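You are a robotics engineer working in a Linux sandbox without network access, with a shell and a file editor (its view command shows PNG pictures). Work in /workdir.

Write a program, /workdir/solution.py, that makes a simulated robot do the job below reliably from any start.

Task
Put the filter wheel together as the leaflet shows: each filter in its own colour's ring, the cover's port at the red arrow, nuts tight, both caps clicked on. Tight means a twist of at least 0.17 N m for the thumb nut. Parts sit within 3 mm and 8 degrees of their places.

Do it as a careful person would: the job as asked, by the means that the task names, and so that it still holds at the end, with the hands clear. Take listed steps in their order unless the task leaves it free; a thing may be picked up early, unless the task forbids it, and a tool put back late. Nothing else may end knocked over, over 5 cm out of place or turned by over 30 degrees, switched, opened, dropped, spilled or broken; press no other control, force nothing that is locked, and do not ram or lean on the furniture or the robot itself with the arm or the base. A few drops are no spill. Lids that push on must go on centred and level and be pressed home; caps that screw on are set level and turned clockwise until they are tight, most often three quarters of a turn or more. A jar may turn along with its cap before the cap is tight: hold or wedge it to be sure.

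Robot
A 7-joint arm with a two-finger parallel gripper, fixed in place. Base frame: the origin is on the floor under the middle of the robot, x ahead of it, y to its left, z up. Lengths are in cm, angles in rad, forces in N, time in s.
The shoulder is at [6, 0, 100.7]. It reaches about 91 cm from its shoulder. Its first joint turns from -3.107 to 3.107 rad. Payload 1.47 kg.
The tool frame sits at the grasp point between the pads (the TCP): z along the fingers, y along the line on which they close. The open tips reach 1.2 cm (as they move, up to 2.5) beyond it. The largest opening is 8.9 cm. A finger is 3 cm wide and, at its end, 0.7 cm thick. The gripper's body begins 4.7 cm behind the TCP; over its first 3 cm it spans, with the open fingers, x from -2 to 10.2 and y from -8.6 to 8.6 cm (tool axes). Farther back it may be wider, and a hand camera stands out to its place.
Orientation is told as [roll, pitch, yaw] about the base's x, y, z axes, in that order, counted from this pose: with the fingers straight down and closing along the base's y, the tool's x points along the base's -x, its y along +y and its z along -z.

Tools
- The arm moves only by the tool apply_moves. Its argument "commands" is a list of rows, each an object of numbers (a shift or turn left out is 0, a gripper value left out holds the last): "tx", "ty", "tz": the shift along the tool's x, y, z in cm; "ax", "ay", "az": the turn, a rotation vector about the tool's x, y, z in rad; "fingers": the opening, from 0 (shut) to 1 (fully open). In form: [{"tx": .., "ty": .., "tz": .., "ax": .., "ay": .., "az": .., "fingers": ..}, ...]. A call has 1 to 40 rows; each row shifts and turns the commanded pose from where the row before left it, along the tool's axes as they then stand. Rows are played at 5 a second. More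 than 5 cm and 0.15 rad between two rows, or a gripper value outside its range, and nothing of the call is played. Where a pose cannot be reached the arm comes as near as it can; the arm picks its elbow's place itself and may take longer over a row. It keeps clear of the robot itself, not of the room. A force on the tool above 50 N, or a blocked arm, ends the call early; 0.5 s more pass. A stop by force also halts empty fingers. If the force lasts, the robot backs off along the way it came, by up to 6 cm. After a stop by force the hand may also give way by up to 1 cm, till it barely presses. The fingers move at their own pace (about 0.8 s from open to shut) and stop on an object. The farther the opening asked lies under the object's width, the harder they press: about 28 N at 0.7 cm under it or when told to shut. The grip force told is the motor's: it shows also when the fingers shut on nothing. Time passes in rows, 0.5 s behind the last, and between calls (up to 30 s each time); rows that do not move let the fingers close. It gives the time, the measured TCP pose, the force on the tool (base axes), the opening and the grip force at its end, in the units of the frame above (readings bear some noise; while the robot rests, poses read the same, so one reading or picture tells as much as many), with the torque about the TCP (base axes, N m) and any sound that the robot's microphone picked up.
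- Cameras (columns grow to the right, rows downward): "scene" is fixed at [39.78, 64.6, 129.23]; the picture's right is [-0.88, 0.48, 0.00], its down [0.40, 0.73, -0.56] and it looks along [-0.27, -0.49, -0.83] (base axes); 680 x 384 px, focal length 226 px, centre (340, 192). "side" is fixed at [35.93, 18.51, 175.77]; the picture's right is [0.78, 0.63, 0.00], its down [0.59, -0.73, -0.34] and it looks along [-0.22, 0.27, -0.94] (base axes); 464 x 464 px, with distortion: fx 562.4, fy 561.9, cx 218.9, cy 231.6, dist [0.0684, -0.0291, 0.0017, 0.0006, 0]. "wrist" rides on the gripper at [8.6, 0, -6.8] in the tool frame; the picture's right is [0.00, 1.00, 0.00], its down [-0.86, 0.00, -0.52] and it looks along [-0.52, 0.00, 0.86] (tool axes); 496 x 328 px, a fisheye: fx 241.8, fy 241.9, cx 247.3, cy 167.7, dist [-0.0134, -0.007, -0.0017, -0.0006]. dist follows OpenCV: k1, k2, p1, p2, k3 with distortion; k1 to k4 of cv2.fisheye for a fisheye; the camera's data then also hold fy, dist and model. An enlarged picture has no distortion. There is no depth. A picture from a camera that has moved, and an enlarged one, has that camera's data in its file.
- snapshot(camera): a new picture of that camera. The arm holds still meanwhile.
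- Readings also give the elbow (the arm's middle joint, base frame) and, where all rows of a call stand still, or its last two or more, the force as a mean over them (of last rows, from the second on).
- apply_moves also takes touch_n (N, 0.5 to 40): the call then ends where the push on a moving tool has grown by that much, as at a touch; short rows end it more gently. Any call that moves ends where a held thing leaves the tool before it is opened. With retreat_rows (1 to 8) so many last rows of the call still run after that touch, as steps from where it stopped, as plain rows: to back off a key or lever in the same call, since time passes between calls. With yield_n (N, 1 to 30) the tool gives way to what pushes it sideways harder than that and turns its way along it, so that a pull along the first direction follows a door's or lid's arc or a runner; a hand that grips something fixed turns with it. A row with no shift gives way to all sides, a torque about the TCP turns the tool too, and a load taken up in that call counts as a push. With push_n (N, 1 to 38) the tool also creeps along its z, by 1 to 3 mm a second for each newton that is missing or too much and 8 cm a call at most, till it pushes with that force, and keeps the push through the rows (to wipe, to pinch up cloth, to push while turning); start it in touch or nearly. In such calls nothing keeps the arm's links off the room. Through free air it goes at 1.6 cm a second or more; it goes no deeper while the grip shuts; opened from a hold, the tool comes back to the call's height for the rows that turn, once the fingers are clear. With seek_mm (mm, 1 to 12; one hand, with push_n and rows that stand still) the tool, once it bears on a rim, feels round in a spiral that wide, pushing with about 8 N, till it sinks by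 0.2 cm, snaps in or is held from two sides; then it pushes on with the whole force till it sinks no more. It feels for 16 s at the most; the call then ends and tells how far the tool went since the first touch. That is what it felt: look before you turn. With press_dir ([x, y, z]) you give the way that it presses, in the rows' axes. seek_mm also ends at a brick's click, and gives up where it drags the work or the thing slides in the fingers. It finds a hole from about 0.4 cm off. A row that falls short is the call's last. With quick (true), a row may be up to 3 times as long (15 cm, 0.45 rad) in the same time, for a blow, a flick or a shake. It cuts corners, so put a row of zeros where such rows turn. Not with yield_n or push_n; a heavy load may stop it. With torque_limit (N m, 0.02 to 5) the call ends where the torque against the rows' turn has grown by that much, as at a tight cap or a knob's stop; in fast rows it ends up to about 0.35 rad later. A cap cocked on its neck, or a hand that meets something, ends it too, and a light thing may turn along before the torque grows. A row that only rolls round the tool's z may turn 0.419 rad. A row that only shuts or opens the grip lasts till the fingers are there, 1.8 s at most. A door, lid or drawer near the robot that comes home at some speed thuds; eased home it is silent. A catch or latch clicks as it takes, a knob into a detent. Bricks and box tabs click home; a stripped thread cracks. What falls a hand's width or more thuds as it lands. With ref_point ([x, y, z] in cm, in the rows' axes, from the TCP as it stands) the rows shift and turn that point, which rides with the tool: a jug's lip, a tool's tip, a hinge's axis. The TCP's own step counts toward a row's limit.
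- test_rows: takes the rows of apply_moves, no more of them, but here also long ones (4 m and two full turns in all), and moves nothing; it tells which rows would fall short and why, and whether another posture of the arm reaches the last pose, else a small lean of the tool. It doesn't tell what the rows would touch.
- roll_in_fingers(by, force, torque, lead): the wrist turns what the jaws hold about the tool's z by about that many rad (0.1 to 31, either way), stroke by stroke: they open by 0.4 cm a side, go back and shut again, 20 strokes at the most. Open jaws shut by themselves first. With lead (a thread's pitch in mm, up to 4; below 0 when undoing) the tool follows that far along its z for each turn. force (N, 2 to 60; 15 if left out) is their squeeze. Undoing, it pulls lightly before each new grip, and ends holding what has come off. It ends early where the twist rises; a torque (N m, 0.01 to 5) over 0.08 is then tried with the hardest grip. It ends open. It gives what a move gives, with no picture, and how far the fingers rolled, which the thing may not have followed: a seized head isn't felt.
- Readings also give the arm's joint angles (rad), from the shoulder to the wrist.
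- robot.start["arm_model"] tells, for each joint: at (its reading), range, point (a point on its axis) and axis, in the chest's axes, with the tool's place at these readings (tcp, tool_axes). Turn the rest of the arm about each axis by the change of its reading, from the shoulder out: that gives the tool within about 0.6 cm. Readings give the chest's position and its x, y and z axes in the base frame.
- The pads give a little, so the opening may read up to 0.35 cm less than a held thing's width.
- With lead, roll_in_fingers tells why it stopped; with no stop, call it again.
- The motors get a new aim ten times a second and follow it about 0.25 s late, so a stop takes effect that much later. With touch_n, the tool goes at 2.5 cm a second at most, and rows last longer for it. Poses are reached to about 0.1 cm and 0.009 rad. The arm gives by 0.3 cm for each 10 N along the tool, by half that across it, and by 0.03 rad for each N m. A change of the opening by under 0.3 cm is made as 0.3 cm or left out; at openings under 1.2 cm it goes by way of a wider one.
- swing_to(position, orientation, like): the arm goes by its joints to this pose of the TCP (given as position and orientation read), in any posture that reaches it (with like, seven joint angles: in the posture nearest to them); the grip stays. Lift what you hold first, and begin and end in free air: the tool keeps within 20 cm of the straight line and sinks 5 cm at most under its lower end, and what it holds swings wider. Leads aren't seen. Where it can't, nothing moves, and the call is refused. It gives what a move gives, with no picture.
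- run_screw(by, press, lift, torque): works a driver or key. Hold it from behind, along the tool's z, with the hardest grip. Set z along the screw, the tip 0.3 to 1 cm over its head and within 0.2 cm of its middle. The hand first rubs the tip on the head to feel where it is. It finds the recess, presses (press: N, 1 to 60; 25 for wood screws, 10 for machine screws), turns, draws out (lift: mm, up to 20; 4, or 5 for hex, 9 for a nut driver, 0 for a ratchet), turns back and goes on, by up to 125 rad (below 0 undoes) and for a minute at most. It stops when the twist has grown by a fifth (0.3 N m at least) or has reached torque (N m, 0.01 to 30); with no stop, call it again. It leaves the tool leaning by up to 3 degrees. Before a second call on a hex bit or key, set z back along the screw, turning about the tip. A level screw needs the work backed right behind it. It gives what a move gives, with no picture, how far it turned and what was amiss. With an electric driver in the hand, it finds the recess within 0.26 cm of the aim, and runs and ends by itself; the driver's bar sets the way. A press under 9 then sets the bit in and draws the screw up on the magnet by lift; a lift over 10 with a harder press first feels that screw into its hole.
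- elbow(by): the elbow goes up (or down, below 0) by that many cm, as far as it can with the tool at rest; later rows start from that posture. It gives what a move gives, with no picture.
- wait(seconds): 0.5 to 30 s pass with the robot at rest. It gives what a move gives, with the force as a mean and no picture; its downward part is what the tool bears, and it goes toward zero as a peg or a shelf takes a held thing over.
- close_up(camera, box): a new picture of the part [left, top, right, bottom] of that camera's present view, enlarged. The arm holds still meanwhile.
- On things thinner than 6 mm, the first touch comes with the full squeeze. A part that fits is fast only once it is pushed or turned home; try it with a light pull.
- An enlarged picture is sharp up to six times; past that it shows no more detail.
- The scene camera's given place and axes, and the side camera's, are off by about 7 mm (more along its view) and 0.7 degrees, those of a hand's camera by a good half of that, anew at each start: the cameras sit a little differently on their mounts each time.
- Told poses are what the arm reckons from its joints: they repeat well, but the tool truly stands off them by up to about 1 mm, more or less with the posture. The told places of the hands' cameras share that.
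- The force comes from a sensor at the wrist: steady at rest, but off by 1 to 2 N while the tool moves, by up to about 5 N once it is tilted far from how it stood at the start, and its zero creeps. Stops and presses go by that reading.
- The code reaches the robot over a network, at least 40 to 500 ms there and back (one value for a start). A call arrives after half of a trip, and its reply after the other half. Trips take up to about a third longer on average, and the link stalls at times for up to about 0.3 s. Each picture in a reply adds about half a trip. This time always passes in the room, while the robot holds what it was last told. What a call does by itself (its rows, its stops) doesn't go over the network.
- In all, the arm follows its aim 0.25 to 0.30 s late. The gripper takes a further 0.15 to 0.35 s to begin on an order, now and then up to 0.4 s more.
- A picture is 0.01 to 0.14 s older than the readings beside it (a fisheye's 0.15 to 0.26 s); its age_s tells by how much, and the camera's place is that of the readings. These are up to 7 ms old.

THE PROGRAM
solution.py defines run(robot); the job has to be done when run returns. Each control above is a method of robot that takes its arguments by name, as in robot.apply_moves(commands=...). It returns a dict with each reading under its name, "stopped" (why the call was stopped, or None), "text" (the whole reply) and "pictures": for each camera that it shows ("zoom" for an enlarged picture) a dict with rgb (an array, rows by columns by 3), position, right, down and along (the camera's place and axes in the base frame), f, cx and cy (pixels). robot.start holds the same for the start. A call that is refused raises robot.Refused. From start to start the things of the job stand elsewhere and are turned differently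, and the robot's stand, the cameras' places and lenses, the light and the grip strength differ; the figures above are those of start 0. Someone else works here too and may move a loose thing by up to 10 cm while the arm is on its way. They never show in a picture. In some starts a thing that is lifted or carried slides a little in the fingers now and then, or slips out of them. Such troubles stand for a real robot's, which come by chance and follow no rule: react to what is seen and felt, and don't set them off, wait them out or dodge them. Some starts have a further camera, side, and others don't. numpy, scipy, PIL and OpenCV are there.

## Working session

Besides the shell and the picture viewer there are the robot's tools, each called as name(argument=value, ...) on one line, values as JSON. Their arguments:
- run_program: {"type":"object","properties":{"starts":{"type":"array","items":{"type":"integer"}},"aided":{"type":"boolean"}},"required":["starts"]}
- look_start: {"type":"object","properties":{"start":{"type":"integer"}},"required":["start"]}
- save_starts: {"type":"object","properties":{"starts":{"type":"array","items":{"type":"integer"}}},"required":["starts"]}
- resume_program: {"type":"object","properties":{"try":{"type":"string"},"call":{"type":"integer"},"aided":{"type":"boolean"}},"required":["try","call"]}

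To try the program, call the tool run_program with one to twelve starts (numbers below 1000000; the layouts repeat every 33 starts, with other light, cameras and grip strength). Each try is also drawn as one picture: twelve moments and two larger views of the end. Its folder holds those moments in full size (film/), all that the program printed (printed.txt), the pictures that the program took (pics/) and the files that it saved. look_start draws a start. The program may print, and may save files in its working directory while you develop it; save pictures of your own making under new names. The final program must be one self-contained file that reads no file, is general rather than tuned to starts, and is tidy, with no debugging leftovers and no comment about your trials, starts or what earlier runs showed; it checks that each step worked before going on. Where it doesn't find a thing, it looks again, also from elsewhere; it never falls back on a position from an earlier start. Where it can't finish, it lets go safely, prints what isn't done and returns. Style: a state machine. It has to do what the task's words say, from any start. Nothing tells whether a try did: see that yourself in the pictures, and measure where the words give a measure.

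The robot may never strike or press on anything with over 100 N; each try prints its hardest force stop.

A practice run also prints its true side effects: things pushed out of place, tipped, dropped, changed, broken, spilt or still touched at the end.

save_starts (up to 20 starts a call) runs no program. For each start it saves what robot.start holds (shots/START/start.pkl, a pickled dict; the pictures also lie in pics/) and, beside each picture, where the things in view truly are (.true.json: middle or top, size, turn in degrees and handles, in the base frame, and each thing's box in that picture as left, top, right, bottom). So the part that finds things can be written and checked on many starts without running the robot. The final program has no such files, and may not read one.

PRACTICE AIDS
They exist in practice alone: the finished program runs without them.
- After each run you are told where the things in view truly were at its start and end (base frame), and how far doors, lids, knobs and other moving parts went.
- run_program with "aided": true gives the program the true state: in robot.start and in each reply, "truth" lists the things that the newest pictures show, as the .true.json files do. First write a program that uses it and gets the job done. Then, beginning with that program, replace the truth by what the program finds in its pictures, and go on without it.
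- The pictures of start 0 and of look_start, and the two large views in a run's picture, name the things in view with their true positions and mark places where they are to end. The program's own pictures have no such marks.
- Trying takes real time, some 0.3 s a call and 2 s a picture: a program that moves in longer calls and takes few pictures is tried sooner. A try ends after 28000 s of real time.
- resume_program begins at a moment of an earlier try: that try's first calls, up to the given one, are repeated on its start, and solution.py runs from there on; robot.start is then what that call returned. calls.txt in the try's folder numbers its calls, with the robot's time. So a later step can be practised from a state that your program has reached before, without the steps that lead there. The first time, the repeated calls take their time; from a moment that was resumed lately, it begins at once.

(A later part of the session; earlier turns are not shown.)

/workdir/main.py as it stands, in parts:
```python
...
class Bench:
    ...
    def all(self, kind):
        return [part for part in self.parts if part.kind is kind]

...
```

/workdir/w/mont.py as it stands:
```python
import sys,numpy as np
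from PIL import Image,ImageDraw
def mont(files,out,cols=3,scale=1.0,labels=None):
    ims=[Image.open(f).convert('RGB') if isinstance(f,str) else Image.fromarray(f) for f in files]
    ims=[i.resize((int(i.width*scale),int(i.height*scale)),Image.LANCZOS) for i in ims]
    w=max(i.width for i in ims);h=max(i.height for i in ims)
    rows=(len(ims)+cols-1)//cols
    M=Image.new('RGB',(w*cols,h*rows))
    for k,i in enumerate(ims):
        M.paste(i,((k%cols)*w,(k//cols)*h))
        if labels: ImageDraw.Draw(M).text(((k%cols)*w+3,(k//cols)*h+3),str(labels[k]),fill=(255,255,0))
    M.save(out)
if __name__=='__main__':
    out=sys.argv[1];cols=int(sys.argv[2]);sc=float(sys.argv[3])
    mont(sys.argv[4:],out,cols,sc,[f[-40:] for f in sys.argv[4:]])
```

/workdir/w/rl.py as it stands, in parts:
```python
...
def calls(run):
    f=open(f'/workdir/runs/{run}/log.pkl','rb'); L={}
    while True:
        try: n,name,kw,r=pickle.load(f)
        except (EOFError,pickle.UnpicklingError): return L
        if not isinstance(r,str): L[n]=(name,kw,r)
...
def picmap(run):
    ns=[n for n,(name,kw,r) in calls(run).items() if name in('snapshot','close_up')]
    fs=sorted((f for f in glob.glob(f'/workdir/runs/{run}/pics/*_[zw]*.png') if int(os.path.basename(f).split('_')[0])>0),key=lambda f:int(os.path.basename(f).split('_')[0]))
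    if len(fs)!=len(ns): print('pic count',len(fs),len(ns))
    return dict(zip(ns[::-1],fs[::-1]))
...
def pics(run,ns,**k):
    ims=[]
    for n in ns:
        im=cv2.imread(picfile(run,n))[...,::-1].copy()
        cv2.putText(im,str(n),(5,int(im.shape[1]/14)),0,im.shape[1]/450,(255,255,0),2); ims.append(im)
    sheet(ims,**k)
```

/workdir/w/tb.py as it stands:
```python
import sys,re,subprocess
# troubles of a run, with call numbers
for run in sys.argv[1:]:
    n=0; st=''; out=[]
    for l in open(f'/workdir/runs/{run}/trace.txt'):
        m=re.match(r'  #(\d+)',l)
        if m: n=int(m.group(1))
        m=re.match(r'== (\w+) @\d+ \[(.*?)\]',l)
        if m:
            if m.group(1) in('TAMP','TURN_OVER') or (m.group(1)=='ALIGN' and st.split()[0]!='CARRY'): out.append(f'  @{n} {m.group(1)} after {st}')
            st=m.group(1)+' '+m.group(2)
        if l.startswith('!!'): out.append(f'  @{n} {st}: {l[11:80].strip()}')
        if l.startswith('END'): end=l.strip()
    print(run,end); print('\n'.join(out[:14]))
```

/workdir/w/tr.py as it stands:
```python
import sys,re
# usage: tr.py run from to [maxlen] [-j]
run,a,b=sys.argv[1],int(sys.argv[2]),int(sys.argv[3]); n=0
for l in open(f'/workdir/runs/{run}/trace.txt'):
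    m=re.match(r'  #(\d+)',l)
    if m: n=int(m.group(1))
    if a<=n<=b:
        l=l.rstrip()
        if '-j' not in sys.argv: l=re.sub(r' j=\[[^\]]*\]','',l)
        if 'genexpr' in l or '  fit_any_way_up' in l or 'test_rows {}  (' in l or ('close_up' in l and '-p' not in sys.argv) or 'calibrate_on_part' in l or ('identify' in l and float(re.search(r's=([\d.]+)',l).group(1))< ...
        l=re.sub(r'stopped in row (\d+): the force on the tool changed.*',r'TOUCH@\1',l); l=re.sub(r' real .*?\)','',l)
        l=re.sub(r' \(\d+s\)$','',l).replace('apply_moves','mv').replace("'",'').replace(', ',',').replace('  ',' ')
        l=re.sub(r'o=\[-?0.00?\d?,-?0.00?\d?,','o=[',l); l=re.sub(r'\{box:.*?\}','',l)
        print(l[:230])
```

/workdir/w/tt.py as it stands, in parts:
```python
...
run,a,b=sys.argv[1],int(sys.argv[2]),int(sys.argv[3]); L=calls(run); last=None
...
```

View /workdir/runs/025_start126/film.png

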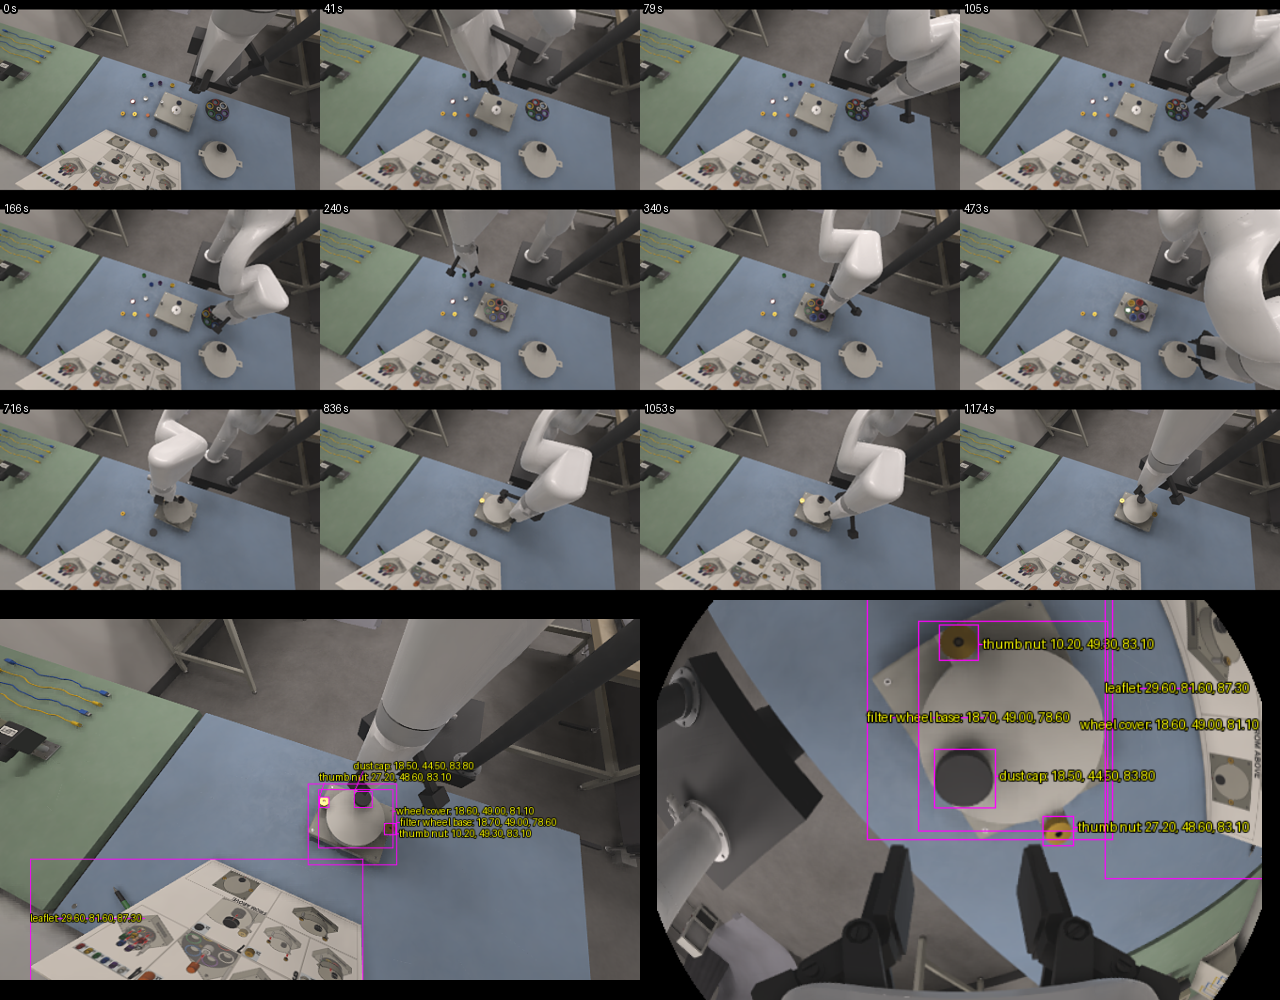

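run_program(starts=[133,134,135,136,137,138,139,141,143,144,145,156], aided=true)

```text
start 133: the program ran to its end; ended at 945 s after 306 calls; force stops 0; side effects: none; picture: runs/026_start133/film.png
truly, at the start (base frame, cm): filter wheel base middle [18.0, 47.2, 78.6], turned 3.0 degrees; filter disc middle [-3.2, 35.2, 75.0], turned 7.0 degrees; camera filter middle [42.7, 38.4, 74.7], turned 102.0 degrees; camera filter middle [28.4, 34.7, 74.7], turned -61.0 degrees; camera filter middle [51.3, 34.3, 74.7], turned -152.0 degrees; camera filter middle [49.2, 40.1, 74.7], turned -169.0 degrees; camera filter middle [43.7, 27.9, 74.7], turned 88.0 degrees; camera filter middle [35.4, 40.7, 74.7], turned 139.0 degrees; wheel cover middle [-6.0, 59.6, 77.1], turned 7.0 degrees; shaft cap middle [37.5, 58.3, 74.6], turned 159.0 degrees; thumb nut middle [35.7, 46.9, 74.7], turned -15.0 degrees; thumb nut middle [47.3, 50.6, 74.7], turned -34.0 degrees; dust cap middle [21.5, 64.4, 74.6], turned 46.0 degrees
truly, at the end (base frame, cm): filter wheel base middle [18.0, 47.2, 78.6], turned 3.0 degrees; filter disc middle [18.0, 47.2, 79.4], turned 3.0 degrees; camera filter middle [18.2, 42.7, 79.3], turned 102.0 degrees; camera filter middle [22.0, 45.1, 79.3], turned -60.0 degrees; camera filter middle [21.9, 49.6, 79.3], turned -149.0 degrees; camera filter middle [17.9, 51.7, 79.3], turned -167.0 degrees; camera filter middle [14.1, 49.2, 79.3], turned 91.0 degrees; camera filter middle [14.3, 44.8, 79.3], turned 140.0 degrees; wheel cover middle [18.0, 47.2, 81.1], turned 3.0 degrees; shaft cap middle [18.0, 47.2, 81.0], turned 162.0 degrees; thumb nut middle [26.5, 47.6, 83.1], turned 17.0 degrees; thumb nut middle [9.5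, 46.8, 83.1], turned 25.0 degrees; dust cap middle [18.2, 42.7, 83.8], turned 49.0 degrees; leaflet middle [16.9, 81.2, 87.3], turned -2.0 degrees
The filter wheel is put together.

start 134: the program ran to its end; ended at 1239 s after 402 calls; force stops 0; side effects: none; picture: runs/026_start134/film.png
truly, at the start (base frame, cm): filter wheel base middle [16.5, 49.8, 78.6], turned -89.0 degrees; filter disc middle [-2.4, 33.5, 75.0], turned 58.0 degrees; camera filter middle [32.9, 49.2, 74.7], turned -39.0 degrees; camera filter middle [17.6, 34.9, 74.7], turned 132.0 degrees; camera filter middle [55.7, 36.8, 74.7], turned 178.0 degrees; camera filter middle [54.2, 53.6, 74.7], turned 152.0 degrees; camera filter middle [31.6, 29.5, 74.7], turned -123.0 degrees; camera filter middle [37.2, 38.9, 74.7], turned -74.0 degrees; wheel cover middle [-5.4, 61.6, 77.1], turned 1.0 degrees; shaft cap middle [29.5, 39.5, 74.6], turned -9.0 degrees; thumb nut middle [43.5, 58.3, 74.7], turned 28.0 degrees; thumb nut middle [41.4, 51.9, 74.7], turned -130.0 degrees; dust cap middle [34.9, 57.2, 74.6], turned 98.0 degrees
truly, at the end (base frame, cm): filter wheel base middle [16.5, 49.8, 78.6], turned -89.0 degrees; filter disc middle [16.5, 49.8, 79.4], turned -88.0 degrees; camera filter middle [12.0, 49.7, 79.3], turned -38.0 degrees; camera filter middle [14.3, 45.8, 79.3], turned 154.0 degrees; camera filter middle [18.8, 46.0, 79.3], turned 173.0 degrees; camera filter middle [21.0, 50.0, 79.3], turned 153.0 degrees; camera filter middle [18.6, 53.8, 79.3], turned -122.0 degrees; camera filter middle [14.1, 53.7, 79.3], turned -71.0 degrees; wheel cover middle [16.5, 49.9, 81.1], turned -89.0 degrees; shaft cap middle [16.5, 49.8, 81.0],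 turned -7.0 degrees; thumb nut middle [16.7, 41.3, 83.1], turned 3.0 degrees; thumb nut middle [16.3, 58.3, 83.1], turned -92.0 degrees; dust cap middle [12.0, 49.8, 83.8], turned 99.0 degrees; leaflet middle [29.6, 75.1, 87.3], turned 4.0 degrees
disc onto the shaft: the part is not where it was
filter 6: the part has slipped out of the fingers
thumb nut 1: the part has slipped out of the fingers
The filter wheel is put together.

start 135: the program ran to its end; ended at 1123 s after 352 calls; force stops 0; side effects: none; picture: runs/026_start135/film.png
truly, at the start (base frame, cm): filter wheel base middle [17.9, 58.7, 78.6], turned 85.0 degrees; filter disc middle [-6.1, 37.8, 75.0], turned -21.0 degrees; camera filter middle [42.2, 50.7, 74.7], turned 22.0 degrees; camera filter middle [26.7, 42.5, 74.7], turned 146.0 degrees; camera filter middle [54.0, 38.5, 74.7], turned -60.0 degrees; camera filter middle [50.7, 54.9, 74.7], turned -147.0 degrees; camera filter middle [24.6, 34.0, 74.7], turned -48.0 degrees; camera filter middle [31.3, 48.1, 74.7], turned -15.0 degrees; wheel cover middle [-3.5, 62.4, 77.1], turned 5.0 degrees; shaft cap middle [29.7, 53.9, 74.6], turned 80.0 degrees; thumb nut middle [42.0, 41.7, 74.7], turned -175.0 degrees; thumb nut middle [37.0, 43.6, 74.7], turned 100.0 degrees; dust cap middle [38.6, 62.9, 74.6], turned 174.0 degrees
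truly, at the end (base frame, cm): filter wheel base middle [17.9, 58.7, 78.6], turned 85.0 degrees; filter disc middle [18.0, 58.7, 79.4], turned 86.0 degrees; camera filter middle [22.5, 58.4, 79.3], turned 17.0 degrees; camera filter middle [20.6, 62.5, 79.3], turned 142.0 degrees; camera filter middle [16.0, 62.8, 79.3], turned -63.0 degrees; camera filter middle [13.5, 59.1, 79.3], turned -141.0 degrees; camera filter middle [15.5, 55.0, 79.3], turned -44.0 degrees; camera filter middle [20.0, 54.7, 79.3], turned -18.0 degrees; wheel cover middle [18.0, 58.8, 81.1], turned 85.0 degrees; shaft cap middle [17.9, 58.7, 81.0], turned 85.0 degrees; thumb nut middle [17.2, 50.2, 83.1], turned -133.0 degrees; thumb nut middle [18.7, 67.2, 83.1], turned 142.0 degrees; dust cap middle [22.5, 58.4, 83.8], turned 169.0 degrees; leaflet middle [25.4, 83.7, 87.3], turned -5.0 degrees
disc onto the shaft: the part is not where it was
The filter wheel is put together.

start 136: the program ran to its end; ended at 914 s after 326 calls; force stops 0; side effects: none; picture: runs/026_start136/film.png
truly, at the start (base frame, cm): filter wheel base middle [11.4, 41.7, 78.6], turned 96.0 degrees; filter disc middle [-10.6, 32.9, 75.0], turned 142.0 degrees; camera filter middle [24.7, 37.8, 74.7], turned -62.0 degrees; camera filter middle [24.5, 32.1, 74.7], turned 148.0 degrees; camera filter middle [40.4, 27.6, 74.7], turned 7.0 degrees; camera filter middle [36.8, 42.1, 74.7], turned -133.0 degrees; camera filter middle [32.8, 33.8, 74.7], turned 152.0 degrees; camera filter middle [29.8, 42.4, 74.7], turned 1.0 degrees; wheel cover middle [-9.8, 52.0, 77.1], turned -3.0 degrees; shaft cap middle [16.8, 58.2, 74.6], turned -58.0 degrees; thumb nut middle [34.2,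 48.8, 74.7], turned 23.0 degrees; thumb nut middle [44.7, 51.9, 74.7], turned 140.0 degrees; dust cap middle [25.4, 61.3, 74.6], turned -74.0 degrees
truly, at the end (base frame, cm): filter wheel base middle [11.4, 41.7, 78.6], turned 96.0 degrees; filter disc middle [11.4, 41.7, 79.4], turned 96.0 degrees; camera filter middle [16.0, 42.1, 79.3], turned -67.0 degrees; camera filter middle [13.3, 45.8, 79.3], turned 136.0 degrees; camera filter middle [8.8, 45.4, 79.3], turned 3.0 degrees; camera filter middle [6.9, 41.3, 79.3], turned -136.0 degrees; camera filter middle [9.6, 37.6, 79.3], turned 148.0 degrees; camera filter middle [14.1, 38.1, 79.3], turned -2.0 degrees; wheel cover middle [11.5, 41.7, 81.1], turned 96.0 degrees; shaft cap middle [11.4, 41.7, 81.0], turned -62.0 degrees; thumb nut middle [10.5, 50.1, 83.1], turned 66.0 degrees; thumb nut middle [12.3, 33.2, 83.1], turned -176.0 degrees; dust cap middle [15.9, 42.2, 83.8], turned -78.0 degrees; leaflet middle [4.5, 79.6, 87.3], turned -5.0 degrees
filter 3: the part is not where it was
The filter wheel is put together.

start 137: the program ran to its end; ended at 1149 s after 367 calls; force stops 0; side effects: none; picture: runs/026_start137/film.png
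truly, at the start (base frame, cm): filter wheel base middle [20.3, 39.5, 78.6], turned 78.0 degrees; filter disc middle [-5.7, 33.4, 75.0], turned 29.0 degrees; camera filter middle [39.2, 41.4, 74.7], turned 2.0 degrees; camera filter middle [34.3, 30.0, 74.7], turned 105.0 degrees; camera filter middle [52.0, 31.9, 74.7], turned -56.0 degrees; camera filter middle [49.1, 47.0, 74.7], turned -32.0 degrees; camera filter middle [33.5, 35.4, 74.7], turned -90.0 degrees; camera filter middle [34.5, 41.8, 74.7], turned -15.0 degrees; wheel cover middle [-7.3, 58.8, 77.1], turned 0.0 degrees; shaft cap middle [31.9, 58.7, 74.6], turned -19.0 degrees; thumb nut middle [39.8, 48.4, 74.7], turned -169.0 degrees; thumb nut middle [49.7, 55.3, 74.7], turned -21.0 degrees; dust cap middle [14.7, 58.3, 74.6], turned 10.0 degrees
truly, at the end (base frame, cm): filter wheel base middle [20.2, 39.5, 78.6], turned 78.0 degrees; filter disc middle [20.2, 39.5, 79.4], turned 80.0 degrees; camera filter middle [24.6, 38.8, 79.3], turned 1.0 degrees; camera filter middle [23.1, 43.0, 79.3], turned 103.0 degrees; camera filter middle [15.8, 40.4, 79.3], turned -32.0 degrees; camera filter middle [17.4, 36.1, 79.3], turned -90.0 degrees; camera filter middle [21.8, 35.4, 79.3], turned 24.0 degrees; wheel cover middle [20.1, 39.4, 81.1], turned 78.0 degrees; shaft cap middle [20.2, 39.5, 81.0], turned -20.0 degrees; thumb nut middle [22.0, 47.8, 83.1], turned -132.0 degrees; thumb nut middle [18.4, 31.2, 83.1], turned 14.0 degrees; dust cap middle [24.5, 38.5, 83.8], turned 9.0 degrees; leaflet middle [14.5, 79.8, 87.3], turned -4.0 degrees
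cover: the part is not where it was
thumb nut 1: the part has slipped out of the fingers
The filter wheel is put together.

start 138: the program ran to its end; ended at 1023 s after 361 calls; force stops 0; side effects: none; picture: runs/026_start138/film.png
truly, at the start (base frame, cm): filter wheel base middle [12.2, 48.9, 78.6], turned -78.0 degrees; filter disc middle [-11.2, 37.3, 75.0], turned 179.0 degrees; camera filter middle [37.5, 46.1, 74.7], turned 2.0 degrees; camera filter middle [27.1, 53.2, 74.7], turned -13.0 degrees; camera filter middle [47.4, 38.0, 74.7], turned 171.0 degrees; camera filter middle [47.1, 44.1, 74.7], turned 74.0 degrees; camera filter middle [32.4, 37.7, 74.7], turned -60.0 degrees; camera filter middle [29.5, 42.5, 74.7], turned -2.0 degrees; wheel cover middle [-13.5, 60.5, 77.1], turned 15.0 degrees; shaft cap middle [33.4, 57.6, 74.6], turned 159.0 degrees; thumb nut middle [27.2, 70.6, 74.7], turned -63.0 degrees; thumb nut middle [45.1, 56.6, 74.7], turned -150.0 degrees; dust cap middle [37.6, 68.3, 74.6], turned -20.0 degrees
truly, at the end (base frame, cm): filter wheel base middle [12.1, 48.8, 78.6], turned -79.0 degrees; filter disc middle [12.1, 48.9, 79.4], turned -79.0 degrees; camera filter middle [7.8, 48.0, 79.3], turned 1.0 degrees; camera filter middle [10.7, 44.7, 79.3], turned -10.0 degrees; camera filter middle [15.1, 45.6, 79.3], turned 172.0 degrees; camera filter middle [16.5, 49.8, 79.3], turned 76.0 degrees; camera filter middle [13.6, 53.2, 79.3], turned -59.0 degrees; camera filter middle [9.1, 52.3, 79.3], turned -1.0 degrees; wheel cover middle [12.1, 48.8, 81.1], turned -78.0 degrees; shaft cap middle [12.1, 48.8, 81.0], turned 161.0 degrees; thumb nut middle [13.8, 40.5, 83.1], turned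 -25.0 degrees; thumb nut middle [10.5, 57.2, 83.1], turned -99.0 degrees; dust cap middle [7.7, 47.9, 83.8], turned -18.0 degrees; leaflet middle [11.5, 84.5, 87.3], turned 2.0 degrees
filter 4: the part is not where it was
filter 6: the part has slipped out of the fingers
The filter wheel is put together.

start 139: the program ran to its end; ended at 991 s after 341 calls; force stops 0; side effects: none; picture: runs/026_start139/film.png
truly, at the start (base frame, cm): filter wheel base middle [14.8, 54.3, 78.6], turned 90.0 degrees; filter disc middle [-17.6, 47.5, 75.0], turned -91.0 degrees; camera filter middle [35.5, 51.0, 74.7], turned -42.0 degrees; camera filter middle [23.9, 38.1, 74.7], turned 96.0 degrees; camera filter middle [45.3, 41.4, 74.7], turned 172.0 degrees; camera filter middle [52.6, 41.3, 74.7], turned -50.0 degrees; camera filter middle [37.1, 44.7, 74.7], turned -48.0 degrees; camera filter middle [28.3, 52.6, 74.7], turned 58.0 degrees; wheel cover middle [-8.5, 71.5, 77.1], turned 3.0 degrees; shaft cap middle [31.4, 61.9, 74.6], turned -4.0 degrees; thumb nut middle [30.3, 67.0, 74.7], turned 82.0 degrees; thumb nut middle [45.3, 57.3, 74.7], turned 1.0 degrees; dust cap middle [44.2, 51.8, 74.6], turned 77.0 degrees
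truly, at the end (base frame, cm): filter wheel base middle [14.8, 54.2, 78.6], turned 90.0 degrees; filter disc middle [14.8, 54.3, 79.4], turned 90.0 degrees; camera filter middle [19.3, 54.3, 79.3], turned -39.0 degrees; camera filter middle [17.1, 58.2, 79.3], turned 95.0 degrees; camera filter middle [12.5, 58.2, 79.3], turned 171.0 degrees; camera filter middle [10.4, 54.3, 79.3], turned -48.0 degrees; camera filter middle [12.5, 50.4, 79.3], turned -47.0 degrees; camera filter middle [17.1, 50.4, 79.3], turned 58.0 degrees; wheel cover middle [14.8, 54.3, 81.1], turned 90.0 degrees; shaft cap middle [14.8, 54.2, 81.0], turned -4.0 degrees; thumb nut middle [14.8, 62.7, 83.1], turned 119.0 degrees; thumb nut middle [14.8, 45.7, 83.1], turned -126.0 degrees; dust cap middle [19.3, 54.2, 83.8], turned 77.0 degrees; leaflet middle [25.4, 89.2, 87.3], turned 1.0 degrees
thumb nut 2: the part has slipped out of the fingers
The filter wheel is put together.

start 141: the program ran to its end; ended at 1087 s after 347 calls; force stops 0; side effects: none; picture: runs/026_start141/film.png
truly, at the start (base frame, cm): filter wheel base middle [8.1, 58.1, 78.6], turned -84.0 degrees; filter disc middle [-15.2, 38.6, 75.0], turned -58.0 degrees; camera filter middle [19.7, 35.5, 74.7], turned -4.0 degrees; camera filter middle [21.8, 40.8, 74.7], turned 46.0 degrees; camera filter middle [42.9, 34.5, 74.7], turned 97.0 degrees; camera filter middle [38.1, 39.2, 74.7], turned 6.0 degrees; camera filter middle [30.2, 38.8, 74.7], turned 72.0 degrees; camera filter middle [21.1, 46.3, 74.7], turned 171.0 degrees; wheel cover middle [-17.9, 57.6, 77.1], turned 2.0 degrees; shaft cap middle [28.7, 52.2, 74.6], turned 4.0 degrees; thumb nut middle [15.6, 41.3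, 74.7], turned 56.0 degrees; thumb nut middle [31.0, 57.4, 74.7], turned 120.0 degrees; dust cap middle [22.4, 61.4, 74.6], turned 74.0 degrees
truly, at the end (base frame, cm): filter wheel base middle [8.1, 58.1, 78.6], turned -84.0 degrees; filter disc middle [8.1, 58.1, 79.4], turned -84.0 degrees; camera filter middle [3.5, 57.7, 79.3], turned -10.0 degrees; camera filter middle [6.2, 54.1, 79.3], turned 43.0 degrees; camera filter middle [10.7, 54.5, 79.3], turned 92.0 degrees; camera filter middle [12.6, 58.6, 79.3], turned 1.0 degrees; camera filter middle [10.0, 62.3, 79.3], turned 68.0 degrees; camera filter middle [5.5, 61.8, 79.3], turned 166.0 degrees; wheel cover middle [8.1, 58.2, 81.1], turned -84.0 degrees; shaft cap middle [8.1, 58.1, 81.0], turned -2.0 degrees; thumb nut middle [7.2, 66.6, 83.1], turned 82.0 degrees; thumb nut middle [8.9, 49.6, 83.1], turned 162.0 degrees; dust cap middle [3.6, 57.7, 83.8], turned 69.0 degrees; leaflet middle [6.5, 84.6, 87.3], turned 3.0 degrees
disc onto the shaft: the part is not where it was
The filter wheel is put together.

start 143: the program ran to its end; ended at 1088 s after 366 calls; force stops 0; side effects: none; picture: runs/026_start143/film.png
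truly, at the start (base frame, cm): filter wheel base middle [25.4, 49.5, 78.6], turned 2.0 degrees; filter disc middle [-1.5, 36.8, 75.0], turned -179.0 degrees; camera filter middle [47.6, 48.2, 74.7], turned -36.0 degrees; camera filter middle [31.9, 37.0, 74.7], turned -74.0 degrees; camera filter middle [50.2, 27.1, 74.7], turned -22.0 degrees; camera filter middle [56.0, 45.4, 74.7], turned 95.0 degrees; camera filter middle [49.5, 34.8, 74.7], turned -78.0 degrees; camera filter middle [29.0, 31.2, 74.7], turned 101.0 degrees; wheel cover middle [-1.8, 53.8, 77.1], turned 8.0 degrees; shaft cap middle [38.6, 53.4, 74.6], turned -96.0 degrees; thumb nut middle [41.3, 58.4, 74.7], turned 0.0 degrees; thumb nut middle [55.1, 52.4, 74.7], turned 142.0 degrees; dust cap middle [49.0, 59.8, 74.6], turned -17.0 degrees
truly, at the end (base frame, cm): filter wheel base middle [25.4, 49.5, 78.6], turned 2.0 degrees; filter disc middle [25.4, 49.5, 79.4], turned 1.0 degrees; camera filter middle [25.5, 45.1, 79.3], turned -34.0 degrees; camera filter middle [29.4, 47.3, 79.3], turned -71.0 degrees; camera filter middle [29.3, 51.8, 79.3], turned -21.0 degrees; camera filter middle [25.3, 54.0, 79.3], turned 96.0 degrees; camera filter middle [21.5, 51.7, 79.3], turned -77.0 degrees; camera filter middle [21.6, 47.2, 79.3], turned 102.0 degrees; wheel cover middle [25.5, 49.5, 81.1], turned 2.0 degrees; shaft cap middle [25.4, 49.5, 81.0], turned -93.0 degrees; thumb nut middle [33.9, 49.8, 83.1], turned 20.0 degrees; thumb nut middle [16.9, 49.2, 83.1], turned -168.0 degrees; dust cap middle [25.7, 45.0, 83.8], turned -16.0 degrees; leaflet middle [19.4, 78.0, 87.3], turned -11.0 degrees
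The filter wheel is put together.

start 144: the program ran to its end; ended at 1084 s after 382 calls; force stops 0; side effects: none; picture: runs/026_start144/film.png
truly, at the start (base frame, cm): filter wheel base middle [25.6, 54.6, 78.6], turned 85.0 degrees; filter disc middle [0.6, 37.6, 75.0], turned 90.0 degrees; camera filter middle [49.4, 48.5, 74.7], turned 26.0 degrees; camera filter middle [32.8, 35.8, 74.7], turned -114.0 degrees; camera filter middle [56.0, 34.9, 74.7], turned -153.0 degrees; camera filter middle [59.6, 41.1, 74.7], turned 74.0 degrees; camera filter middle [48.5, 36.3, 74.7], turned 48.0 degrees; camera filter middle [42.2, 42.7, 74.7], turned 7.0 degrees; wheel cover middle [-1.3, 56.0, 77.1], turned 19.0 degrees; shaft cap middle [39.4, 38.2, 74.6], turned -20.0 degrees; thumb nut middle [47.8, 56.5, 74.7], turned -114.0 degrees; thumb nut middle [52.6, 58.3, 74.7], turned 124.0 degrees; dust cap middle [39.9, 58.7, 74.6], turned -80.0 degrees
truly, at the end (base frame, cm): filter wheel base middle [25.5, 54.6, 78.6], turned 85.0 degrees; filter disc middle [25.5, 54.6, 79.4], turned 85.0 degrees; camera filter middle [30.1, 54.2, 79.3], turned 28.0 degrees; camera filter middle [28.2, 58.3, 79.3], turned -111.0 degrees; camera filter middle [23.7, 58.7, 79.3], turned -148.0 degrees; camera filter middle [21.1, 55.1, 79.3], turned 79.0 degrees; camera filter middle [22.9, 51.0, 79.3], turned 53.0 degrees; camera filter middle [27.4, 50.6, 79.3], turned 7.0 degrees; wheel cover middle [25.6, 54.7, 81.1], turned 84.0 degrees; shaft cap middle [25.5, 54.6, 81.0], turned -15.0 degrees; thumb nut middle [26.3, 63.1, 83.1], turned -82.0 degrees; thumb nut middle [24.7, 46.1, 83.1], turned 48.0 degrees; dust cap middle [30.1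, 54.2, 83.8], turned -76.0 degrees; leaflet middle [25.8, 79.6, 87.3], turned -3.0 degrees
thumb nut 2: the part has slipped out of the fingers
The filter wheel is put together.

start 145: the program ran to its end; ended at 903 s after 319 calls; force stops 0; side effects: none; picture: runs/026_start145/film.png
truly, at the start (base frame, cm): filter wheel base middle [37.1, 53.2, 78.6], turned -43.0 degrees; filter disc middle [13.5, 52.3, 75.0], turned 41.0 degrees; camera filter middle [52.4, 35.2, 74.7], turned -66.0 degrees; camera filter middle [29.1, 32.1, 74.7], turned 103.0 degrees; camera filter middle [46.3, 18.2, 74.7], turned -132.0 degrees; camera filter middle [56.6, 26.5, 74.7], turned 76.0 degrees; camera filter middle [39.1, 22.6, 74.7], turned 40.0 degrees; camera filter middle [31.2, 40.6, 74.7], turned -26.0 degrees; wheel cover middle [24.5, 75.4, 77.1], turned -20.0 degrees; shaft cap middle [46.2, 38.7, 74.6], turned 65.0 degrees; thumb nut middle [61.7, 36.6, 74.7], turned -154.0 degrees; thumb nut middle [68.2, 33.7, 74.7], turned 101.0 degrees; dust cap middle [59.3, 43.3, 74.6], turned 6.0 degrees
truly, at the end (base frame, cm): filter wheel base middle [37.1, 53.2, 78.6], turned -42.0 degrees; filter disc middle [37.1, 53.2, 79.4], turned -42.0 degrees; camera filter middle [34.1, 49.9, 79.3], turned -68.0 degrees; camera filter middle [38.4, 49.0, 79.3], turned 101.0 degrees; camera filter middle [41.4, 52.3, 79.3], turned -125.0 degrees; camera filter middle [40.1, 56.6, 79.3], turned 73.0 degrees; camera filter middle [35.6, 57.5, 79.3], turned 37.0 degrees; camera filter middle [32.6, 54.1, 79.3], turned -29.0 degrees; wheel cover middle [37.1, 53.2, 81.1], turned -42.0 degrees; shaft cap middle [37.1, 53.2, 81.0], turned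 63.0 degrees; thumb nut middle [30.8, 58.9, 83.1], turned -109.0 degrees; thumb nut middle [43.3, 47.4, 83.1], turned 142.0 degrees; dust cap middle [34.0, 49.9, 83.8], turned 4.0 degrees; leaflet middle [64.6, 69.9, 87.3], turned -44.0 degrees
The filter wheel is put together.

start 156: the program ran to its end; ended at 926 s after 317 calls; force stops 0; side effects: none; picture: runs/026_start156/film.png
truly, at the start (base frame, cm): filter wheel base middle [28.4, 35.2, 78.6], turned 88.0 degrees; filter disc middle [5.9, 35.5, 75.0], turned 178.0 degrees; camera filter middle [48.0, 45.0, 74.7], turned -97.0 degrees; camera filter middle [43.1, 31.6, 74.7], turned 70.0 degrees; camera filter middle [55.3, 30.2, 74.7], turned 71.0 degrees; camera filter middle [55.7, 41.0, 74.7], turned 50.0 degrees; camera filter middle [47.5, 50.5, 74.7], turned -20.0 degrees; camera filter middle [41.6, 46.7, 74.7], turned 69.0 degrees; wheel cover middle [5.4, 59.3, 77.1], turned 177.0 degrees; shaft cap middle [21.8, 60.7, 74.6], turned -55.0 degrees; thumb nut middle [35.0, 54.9, 74.7], turned 125.0 degrees; thumb nut middle [55.1, 59.4, 74.7], turned 180.0 degrees; dust cap middle [33.0, 61.1, 74.6], turned -144.0 degrees
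truly, at the end (base frame, cm): filter wheel base middle [28.3, 35.2, 78.6], turned 87.0 degrees; filter disc middle [28.3, 35.2, 79.4], turned 86.0 degrees; camera filter middle [32.8, 34.9, 79.3], turned -100.0 degrees; camera filter middle [30.8, 38.9, 79.3], turned 65.0 degrees; camera filter middle [26.3, 39.3, 79.3], turned 66.0 degrees; camera filter middle [23.8, 35.5, 79.3], turned 48.0 degrees; camera filter middle [25.8, 31.5, 79.3], turned -25.0 degrees; camera filter middle [30.3, 31.2, 79.3], turned 64.0 degrees; wheel cover middle [28.3, 35.2, 81.1], turned 87.0 degrees; shaft cap middle [28.3, 35.2, 81.0], turned -57.0 degrees; thumb nut middle [28.7, 43.7, 83.1], turned 142.0 degrees; thumb nut middle [28.0, 26.7, 83.1], turned -161.0 degrees; dust cap middle [32.8, 35.0, 83.8], turned -146.0 degrees
The filter wheel is put together.
```

```bash
cd /workdir; python3 w/tb.py $(ls runs | grep '^026') | grep -v "^$"; python3 - <<'EOF'
exec(open('/workdir/w/rl.py').read())
L=calls('026_start137'); last=None
for n,(name,kw,r) in sorted(L.items()):
    t=r.get('truth')
    if t and name in('snapshot','close_up'):
        f=[(x['name'],x.get('middle')) for x in t if 'camera filter' in x['name']]
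        near=[m for _,m in f if np.hypot(m[0]-18.7,m[1]-43.8)<1]
        if n>130 and near: last=(n,near)
print(last)
print(L[last[0]][2]['truth'][0])
EOF
for r in runs/026*; do echo $r $(grep -o "heard: [a-z ]*" $r/trace.txt | sort | uniq -c | tr '\n' ' ') $(grep -c "leant on" $r/trace.txt); grep roll_in $r/trace.txt | sed -E "s/.*'by': ([0-9]+)[^,]*,.*'torque': ([0-9.]+).*rolled: ([0-9.]+)', 'strokes: ([0-9]+)'(.*twist)?.*/\1@\2:\3\5/; s/, 'stopped: the twist/T/" | tr '\n' ' '; echo; done
```

```text
026_start133 END real 1587s calls 306
026_start134 END real 1860s calls 402
  @64 GRASP disc onto the shaft: the part is not where it was
  @226 CARRY filter 6: the part has slipped out of the fingers
  @293 CARRY thumb nut 1: the part has slipped out of the fingers
026_start135 END real 1776s calls 352
  @54 GRASP disc onto the shaft: the part is not where it was
026_start136 END real 1574s calls 326
  @128 GRASP filter 3: the part is not where it was
026_start137 END real 1755s calls 367
  @85 TAMP after CHECK shaft cap
  @211 GRASP cover: the part is not where it was
  @242 CARRY thumb nut 1: the part has slipped out of the fingers
026_start138 END real 1720s calls 361
  @143 GRASP filter 4: the part is not where it was
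  @197 CARRY filter 6: the part has slipped out of the fingers
026_start139 END real 1650s calls 341
  @269 CARRY thumb nut 2: the part has slipped out of the fingers
026_start141 END real 1742s calls 347
  @61 GRASP disc onto the shaft: the part is not where it was
  @111 TAMP after PRESS shaft cap
026_start143 END real 1860s calls 366
026_start144 END real 1797s calls 382
  @288 CARRY thumb nut 2: the part has slipped out of the fingers
  @308 TURN_OVER after GRASP thumb nut 2
026_start145 END real 1529s calls 319
026_start156 END real 1630s calls 317
runs/026_start133 2 heard: snap 0
31@0.25:16.93 20@0.25:16.93 7@0.25:0.175T 7@0.25:0.663T 31@0.25:16.93 22@0.25:16.93 7@0.25:0.175T 7@0.25:5.934T 
runs/026_start134 2 heard: snap 0
31@0.25:16.93 22@0.25:16.755 7@0.25:0.471T 8@0.25:0.017T 31@0.25:17.104 21@0.25:16.04T 7@0.25:0.017T 
runs/026_start135 2 heard: snap 0
31@0.25:17.104 21@0.25:16.04T 7@0.25:0.297T 31@0.25:16.93 19@0.25:16.93 7@0.25:0.175T 7@0.25:0.367T 
runs/026_start136 2 heard: snap 0
31@0.25:16.93 21@0.25:16.04T 8@0.25:0.017T 31@0.25:16.93 20@0.25:16.04T 7@0.25:0.297T 
runs/026_start137 2 heard: snap 0
31@0.25:16.93 23@0.25:16.93 7@0.25:0.175T 7@0.25:0.297T 31@0.25:16.93 19@0.25:16.93 7@0.25:0.175T 7@0.25:0.017T 
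runs/026_start138 2 heard: snap 0
31@0.25:16.93 21@0.25:16.528T 7@0.25:0.017T 31@0.25:17.104 23@0.25:16.232T 7@0.25:0.541T 
runs/026_start139 2 heard: snap 0
31@0.25:17.104 21@0.25:16.232T 7@0.25:1.222T 31@0.25:16.93 22@0.25:16.93 7@0.25:0.192T 7@0.25:0.367T 
runs/026_start141 2 heard: snap 0
31@0.25:16.93 21@0.25:16.057T 7@0.25:0.192T 31@0.25:17.104 23@0.25:16.93 7@0.25:0.297T 7@0.25:0.541T 
runs/026_start143 2 heard: snap 0
31@0.25:17.104 21@0.25:16.93 7@0.25:2.81T 7@0.25:5.969T 31@0.25:16.93 21@0.25:16.93 7@0.25:0.297T 7@0.25:6.999 7@0.215:0.506T 7@0.215:0.017T 
runs/026_start144 2 heard: snap 0
31@0.25:17.104 21@0.25:16.424T 7@0.25:0.297T 31@0.25:16.93 20@0.25:16.93 7@0.25:0.017T 7@0.25:0.017T 
runs/026_start145 2 heard: snap 0
31@0.25:17.104 20@0.25:16.389T 7@0.25:0.349T 31@0.25:17.104 22@0.25:16.04T 7@0.25:0.297T 
runs/026_start156 2 heard: snap 0
31@0.25:16.93 20@0.25:16.93 7@0.25:0.367T 7@0.25:0.017T 31@0.25:16.93 20@0.25:16.214T 7@0.25:0.367T Traceback (most recent call last):
  File "<stdin>", line 7, in <module>
TypeError: 'NoneType' object is not subscriptable
```

```bash
cd /workdir; python3 - <<'EOF'
exec(open('/workdir/w/rl.py').read())
L=calls('026_start137')
for n,(name,kw,r) in sorted(L.items()):
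    t=r.get('truth')
    if t and name in('snapshot','close_up') and 125<n<245:
        f=[tuple(x.get('middle')) for x in t if 'camera filter' in x['name']]
        print(n,f)
EOF
grep -n "^== " runs/026_start137/trace.txt | grep -E "filter [34]|cover" | cut -c1-60 | tr '\n' ';'
```

```text
216:== APPROACH @127 [filter 3] real 530s (calls 322s);221:== GRASP @130 [filter 3] real 536s (calls 328s);228:== CARRY @135 [filter 3] real 549s (calls 340s) hold=[ 0;231:== ALIGN @137 [filter 3] real 556s (calls 346s) hold=[ 0;243:== INSERT @144 [filter 3] real 571s (calls 361s) hold=[0;247:== CHECK @147 [filter 3] real 580s (calls 370s);251:== FINISH_STEP @149 [filter 3] real 584s (calls 374s);252:== APPROACH @149 [filter 4] real 584s (calls 374s);257:== GRASP @152 [filter 4] real 590s (calls 379s);264:== CARRY @157 [filter 4] real 604s (calls 391s) hold=[-0;266:== ALIGN @158 [filter 4] real 609s (calls 395s) hold=[-0;275:== INSERT @162 [filter 4] real 619s (calls 405s) hold=[-;278:== CHECK @164 [filter 4] real 626s (calls 412s);282:== FINISH_STEP @166 [filter 4] real 629s (calls 415s);351:== APPROACH @206 [cover] real 732s (calls 514s);356:== GRASP @209 [cover] real 738s (calls 520s);362:== RECOVER @211 [cover] real 754s (calls 525s);364:== APPROACH @212 [cover] real 760s (calls 531s);365:== SEARCH @212 [cover] real 760s (calls 531s);372:== APPROACH @216 [cover] real 769s (calls 539s);377:== GRASP @219 [cover] real 776s (calls 545s);384:== CARRY @224 [cover] real 789s (calls 557s) hold=[ 0.05;386:== ALIGN @225 [cover] real 801s (calls 568s) hold=[ 0.05;395:== INSERT @229 [cover] real 813s (calls 580s) hold=[ 0.0;398:== CHECK @231 [cover] real 825s (calls 592s);402:== FINISH_STEP @233 [cover] real 829s (calls 595s);Traceback (most recent call last):
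  File "<stdin>", line 6, in <module>
TypeError: 'NoneType' object is not iterable
```

```bash
cd /workdir; cat w/tt.py; python3 - <<'EOF'
exec(open('/workdir/w/rl.py').read())
L=calls('026_start137')
for n,(name,kw,r) in sorted(L.items()):
    t=r.get('truth')
    if t and name in('snapshot','close_up') and 145<n<245:
        f=[tuple(x.get('middle') or x.get('top')) for x in t if 'camera filter' in x['name']]
        print(n,f)
pics('026_start137',[149,205,226,228],cols=4,w=320) if all(k in picmap('026_start137') for k in (149,205,226,228)) else print([k for k in picmap('026_start137') if 195<k<235])
EOF
```

```text
exec(open('/workdir/w/rl.py').read())
# usage: tt.py run from to name... : truth of the things, when it changes
run,a,b=sys.argv[1],int(sys.argv[2]),int(sys.argv[3]); L=calls(run); last=None
for n in range(a,b+1):
    t=L[n][2].get('truth') if n in L else None
    if t:
        s=[(x['name'].split()[-1],x.get('centre'),x.get('yaw'),x.get('tilt')) for x in t if any(k in x['name'] for k in sys.argv[4:])]
        if s!=last: print(n,str(s).replace("'",'').replace(', ',','))
        last=sTraceback (most recent call last):
  File "<stdin>", line 6, in <module>
TypeError: 'NoneType' object is not iterable
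```

```bash
cd /workdir; python3 - <<'EOF'
exec(open('/workdir/w/rl.py').read())
L=calls('026_start137')
for n,(name,kw,r) in sorted(L.items()):
    t=r.get('truth')
    if t and name in('snapshot','close_up') and 145<n<245:
        f=[x.get('centre') for x in t if 'camera filter' in x['name']]
        f=[c for c in f if np.hypot(c[0]-18.7,c[1]-43.8)<1]
        if f: print(n,f,end='; ')
ks=[k for k in picmap('026_start137') if 200<k<235]; print(ks)
pics('026_start137',[149]+sorted(ks)[:1]+[226,228],cols=4,w=320)
EOF
python3 w/tr.py 026_start137 135 149
```

```text
196 [[18.8, 43.9, 82.2]]; 198 [[18.7, 43.9, 80.9]]; 206 [[18.7, 43.8, 79.3]]; 209 [[18.7, 43.8, 79.3]]; 211 [[18.7, 43.8, 79.3]]; 215 [[18.7, 43.8, 79.3]]; 216 [[18.7, 43.8, 79.3]]; 219 [[18.7, 43.8, 79.3]]; 221 [[18.7, 43.8, 79.3]]; 226 [[18.7, 43.8, 79.3]]; 228 [[18.7, 43.8, 79.3]]; 233 [[18.7, 43.8, 79.3]]; 236 [[18.7, 43.8, 79.3]]; 238 [[18.7, 43.8, 79.3]]; [233, 228, 226, 221, 219, 216, 215, 211, 209, 206]
 #135 mv[4] {touch_n: 7.0} t=317.8 p=[34.45,41.74,78.17] o=[-2.616] F=[0.0,0.1,-0.4] w=2.81/24.9 
== CARRY @135 [filter 3] hold=[ 0.01 -0.  2.96] [ 0.  0.  -2.62]
 #136 mv[15] t=322.1 p=[21.7,35.3,85.2] o=[-1.962] F=[-0.11,0.16,-0.31] w=2.81/25.4 
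 #137 elbow[0] {by: 15.0} t=323.6 p=[21.71,35.29,85.19] o=[-1.962] F=[0.2,0.1,-0.4] w=2.81/24.7 [out of reach,approached as far as the arm can: row 1]
== ALIGN @137 [filter 3] hold=[ 0.01 -0.  2.96] [ 0.  0.  -2.62]
   measure_hold FILTER s=0.91 n=102 p=[21.71 35.3 82.25] yaw=37.5 tilt=0.006
   measure_seat DISC s=0.97 n=117 p=[20.37 39.58 78.53] yaw=137.8 tilt=0.000
 #139 mv[8] {touch_n: 5.0} t=327.0 p=[21.75,35.27,83.42] o=[-1.962] F=[0.29,0.37,-0.36] w=2.81/25.4 
   measure_hold FILTER s=0.91 n=102 p=[21.78 35.29 80.49] yaw=37.5 tilt=0.001
   measure_seat DISC s=0.93 n=85 p=[20.36 39.58 78.53] yaw=137.9 tilt=0.000
 #141 mv[6] {touch_n: 5.0} t=329.9 p=[21.77,35.3,82.54] o=[-1.962] F=[0.16,0.25,-0.31] w=2.81/25.0 
 #142 mv[4] {touch_n: 5.0} t=331.7 p=[21.77,35.3,82.54] o=[-1.962] F=[0.11,0.21,-0.26] w=2.81/25.5 
 #143 mv[4] {touch_n: 5.0} t=333.5 p=[21.77,35.3,82.54] o=[-1.962] F=[0.1,0.18,-0.24] w=2.81/24.6 
 #144 mv[4] {touch_n: 5.0} t=335.3 p=[21.66,35.32,82.44] o=[-1.962] F=[0.23,0.17,-0.26] w=2.81/25.0 
== INSERT @144 [filter 3] hold=[0.01 0.01 2.93] [ 0.01 -0.  -2.62]
 #145 mv[8] {touch_n: 5.0} t=337.2 p=[21.67,35.31,82.03] o=[-1.962] F=[0.0,0.2,-0.2] w=2.81/24.9 [TOUCH@5
 #146 mv[5] {touch_n: 8.0} t=339.5 p=[21.77,35.29,81.68] o=[-1.962] F=[0.6,0.2,1.0] w=2.81/25.1 [TOUCH@5
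 #147 mv[2] t=341.1 p=[21.76,35.3,81.68] o=[-1.962] F=[0.32,0.32,0.02] w=3.47/0.1 
== CHECK @147 [filter 3]
 #148 mv[6] t=343.2 p=[21.75,35.28,84.65] o=[-1.962] F=[0.01,0.17,-0.29] w=3.47/0.0 
   find_on_seat FILTER s=0.89 n=97 p=[21.73 35.33 78.67] yaw=137.9 tilt=0.040
== FINISH_STEP @149 [filter 3]
== APPROACH @149 [filter 4]
```

View /workdir/w/a.png

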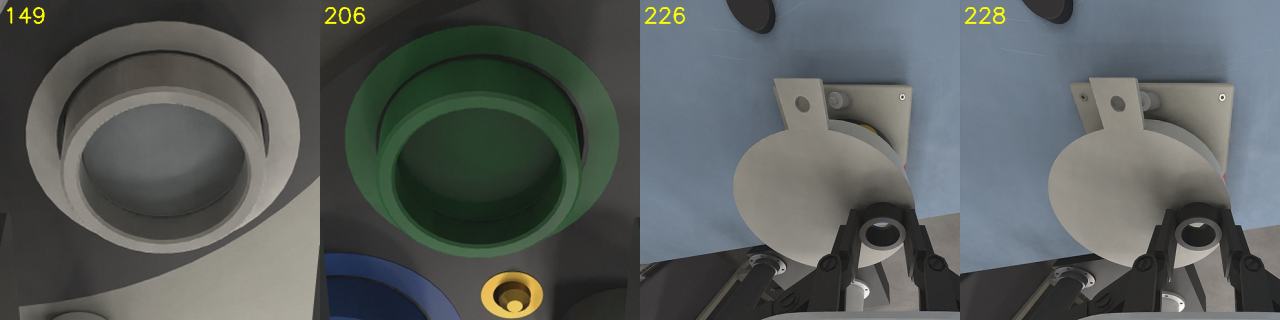

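```bash
cd /workdir; python3 w/tt.py 026_start144 286 382 nut | awk 'NR<14' | cut -c1-170; python3 w/tt.py 026_start144 378 382 nut; python3 -m pyflakes main.py 2>&1 | head; awk '{ if (length($0)>120) n++; if (length($0)>130) m++ } END {print n, m}' main.py; python3 - <<'EOF'
import re
s=open('/workdir/main.py').read()
names=set(re.findall(r'def (\w+)',s))|set(re.findall(r'\b([A-Z_]{3,})\b',s))|set(re.findall(r'self\.(\w+)',s))
print([n for n in names if len(re.findall(r'\b'+n+r'\b',s))<2])
EOF
grep -n "#" main.py | grep -v "^.*# ---" | cut -c1-170
```

```text
286 [(nut,[26.3,63.1,83.1],-82.0,0),(nut,[47.8,50.7,74.7],124.0,1)]
287 [(nut,[26.3,63.1,83.1],-82.0,0),(nut,[47.8,50.8,75.7],124.0,1)]
288 [(nut,[26.3,63.1,83.1],-82.0,0),(nut,[45.7,48.1,74.7],-48.0,180)]
308 [(nut,[26.3,63.1,83.1],-82.0,0),(nut,[45.7,48.1,75.7],-48.0,180)]
310 [(nut,[26.3,63.1,83.1],-82.0,0),(nut,[43.2,45.1,77.9],61.0,105)]
311 [(nut,[26.3,63.1,83.1],-82.0,0),(nut,[43.2,45.1,75.9],61.0,105)]
312 [(nut,[26.3,63.1,83.1],-82.0,0),(nut,[45.1,43.9,74.7],15.0,0)]
331 [(nut,[26.3,63.1,83.1],-82.0,0),(nut,[45.1,43.9,75.8],15.0,0)]
332 [(nut,[26.3,63.1,83.1],-82.0,0),(nut,[24.8,46.1,86.5],70.0,1)]
334 [(nut,[26.3,63.1,83.1],-82.0,0),(nut,[24.8,46.1,85.1],70.0,1)]
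336 [(nut,[26.3,63.1,83.1],-82.0,0),(nut,[24.7,46.1,84.2],70.0,1)]
337 [(nut,[26.3,63.1,83.1],-82.0,0),(nut,[24.8,46.2,83.7],70.0,0)]
338 [(nut,[26.3,63.1,83.1],-82.0,0),(nut,[24.8,46.2,83.7],-9.0,0)]
378 [(nut,[26.3,63.1,83.1],-82.0,0),(nut,[24.7,46.1,83.1],48.0,0)]
python3.13: No module named pyflakes
46 12
['turn_over', 'recover', 'bring_nearer', 'tamp', 'start_nut', 'press', 'INTER_LINEAR', 'TCP', 'approach', 'search', 'finish_step', '__call__', 'grasp', 'align', 'retire', 'insert', 'tighten', '__add__', '__matmul__', 'read_base', 'INTER_CUBIC', 'read_disc', 'check']
235:# Every part's frame has its origin in the middle of the face that it rests on.
243:RING_ANGLES = SIXTHS + np.pi / 6  # counted from the disc's pin hole
285:    shape.rows = shape.rows[np.abs(shape.points[:, 1]) > 1.3]  # the ears are flush with the top
372:SHARED_ERROR = 0.25  # neighbouring edge points err alike, so each counts only this much
373:EDGE_BIAS = 0.008  # cm; light and blur make a part look so much larger or smaller, and so nearer or farther
703:    SWIVEL = 0.5  # keeps the elbow away from the robot's mast
704:    SCATTER = 0.12  # cm; a miss this small is mostly chance, so only a third of it is made good
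977:    LOOKOUT_RISE = 17.0  # of the camera, above the shoulder
978:    CIRCLE_HEIGHT = 1.3  # at which the tops of the small parts are sought
979:    FARTHEST = 86.0  # from the shoulder, for a part that the hand can still take
980:    HEADROOM = 2.5  # above the highest part, for the empty hand
981:    CARRY_HEIGHT, CARRY_MARGIN = 2.0, 1.2  # of a load, above the bench and from other things
1165:        if kind is FILTER and pose.tilt > np.pi / 2:  # its two ends are alike
1273:    ATTEMPTS = 12  # setbacks in one step before giving up
1274:    TOUCH = 5.0  # N
1275:    UPRIGHT_REACH = 69.5  # from the shoulder, with the fingers straight down
1276:    MOST_LEAN = 1.26  # at which the wrist still clears the bench
1277:    GIVE = 0.015  # cm for each N across the tool
1279:    NUT_TWISTS = (0.25, 0.215, 0.185)  # N m; the lower ones are for a grip that slips at the higher
1286:        self.take = None  # the tool's pose for the grip, in the part's frame
1287:        self.hold = None  # the held part's pose in the tool's frame
1456:            place = 2 * wrap(place_yaws - self.arm.roll_free_yaw(seat.p) - 2.0) ** 2  # leaves room to start the nut
1458:            take = take + 12 * np.sin(turns) ** 2  # jaws that close towards its middle keep it level
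1564:        bulk = np.r_[outline, Box((-13, -5, -30), (0, 5, -19)).outline()] if leans_out else outline  # the wrist hangs low
1653:        if self.kind is NUT:  # the cover has play on the studs, so only a larger miss tells of them
1675:            rest = max(rest, step.mouth - (self.hold.p[2] - tip_depth(arm.opening)))  # the fingertips meet the disc
1679:        for push in (self.TOUCH + 3 * (not self.kind.is_round), self.TOUCH + 3):  # a chamfer may brake it once
1737:        self.step.seat.p[:2] = self.step.host.pose.inv((arm.tool @ self.hold).p)[:2]  # the nut shows where the stud is
1744:            arm.go(hand_down(arm.aim.p, hand_yaw(arm.aim) + max(0, arm.joints[6] - 1.5)))  # leaves the last joint room to turn on
1820:            base.there, self.base_in_doubt = True, False  # if it is not made out, something lies on it
```

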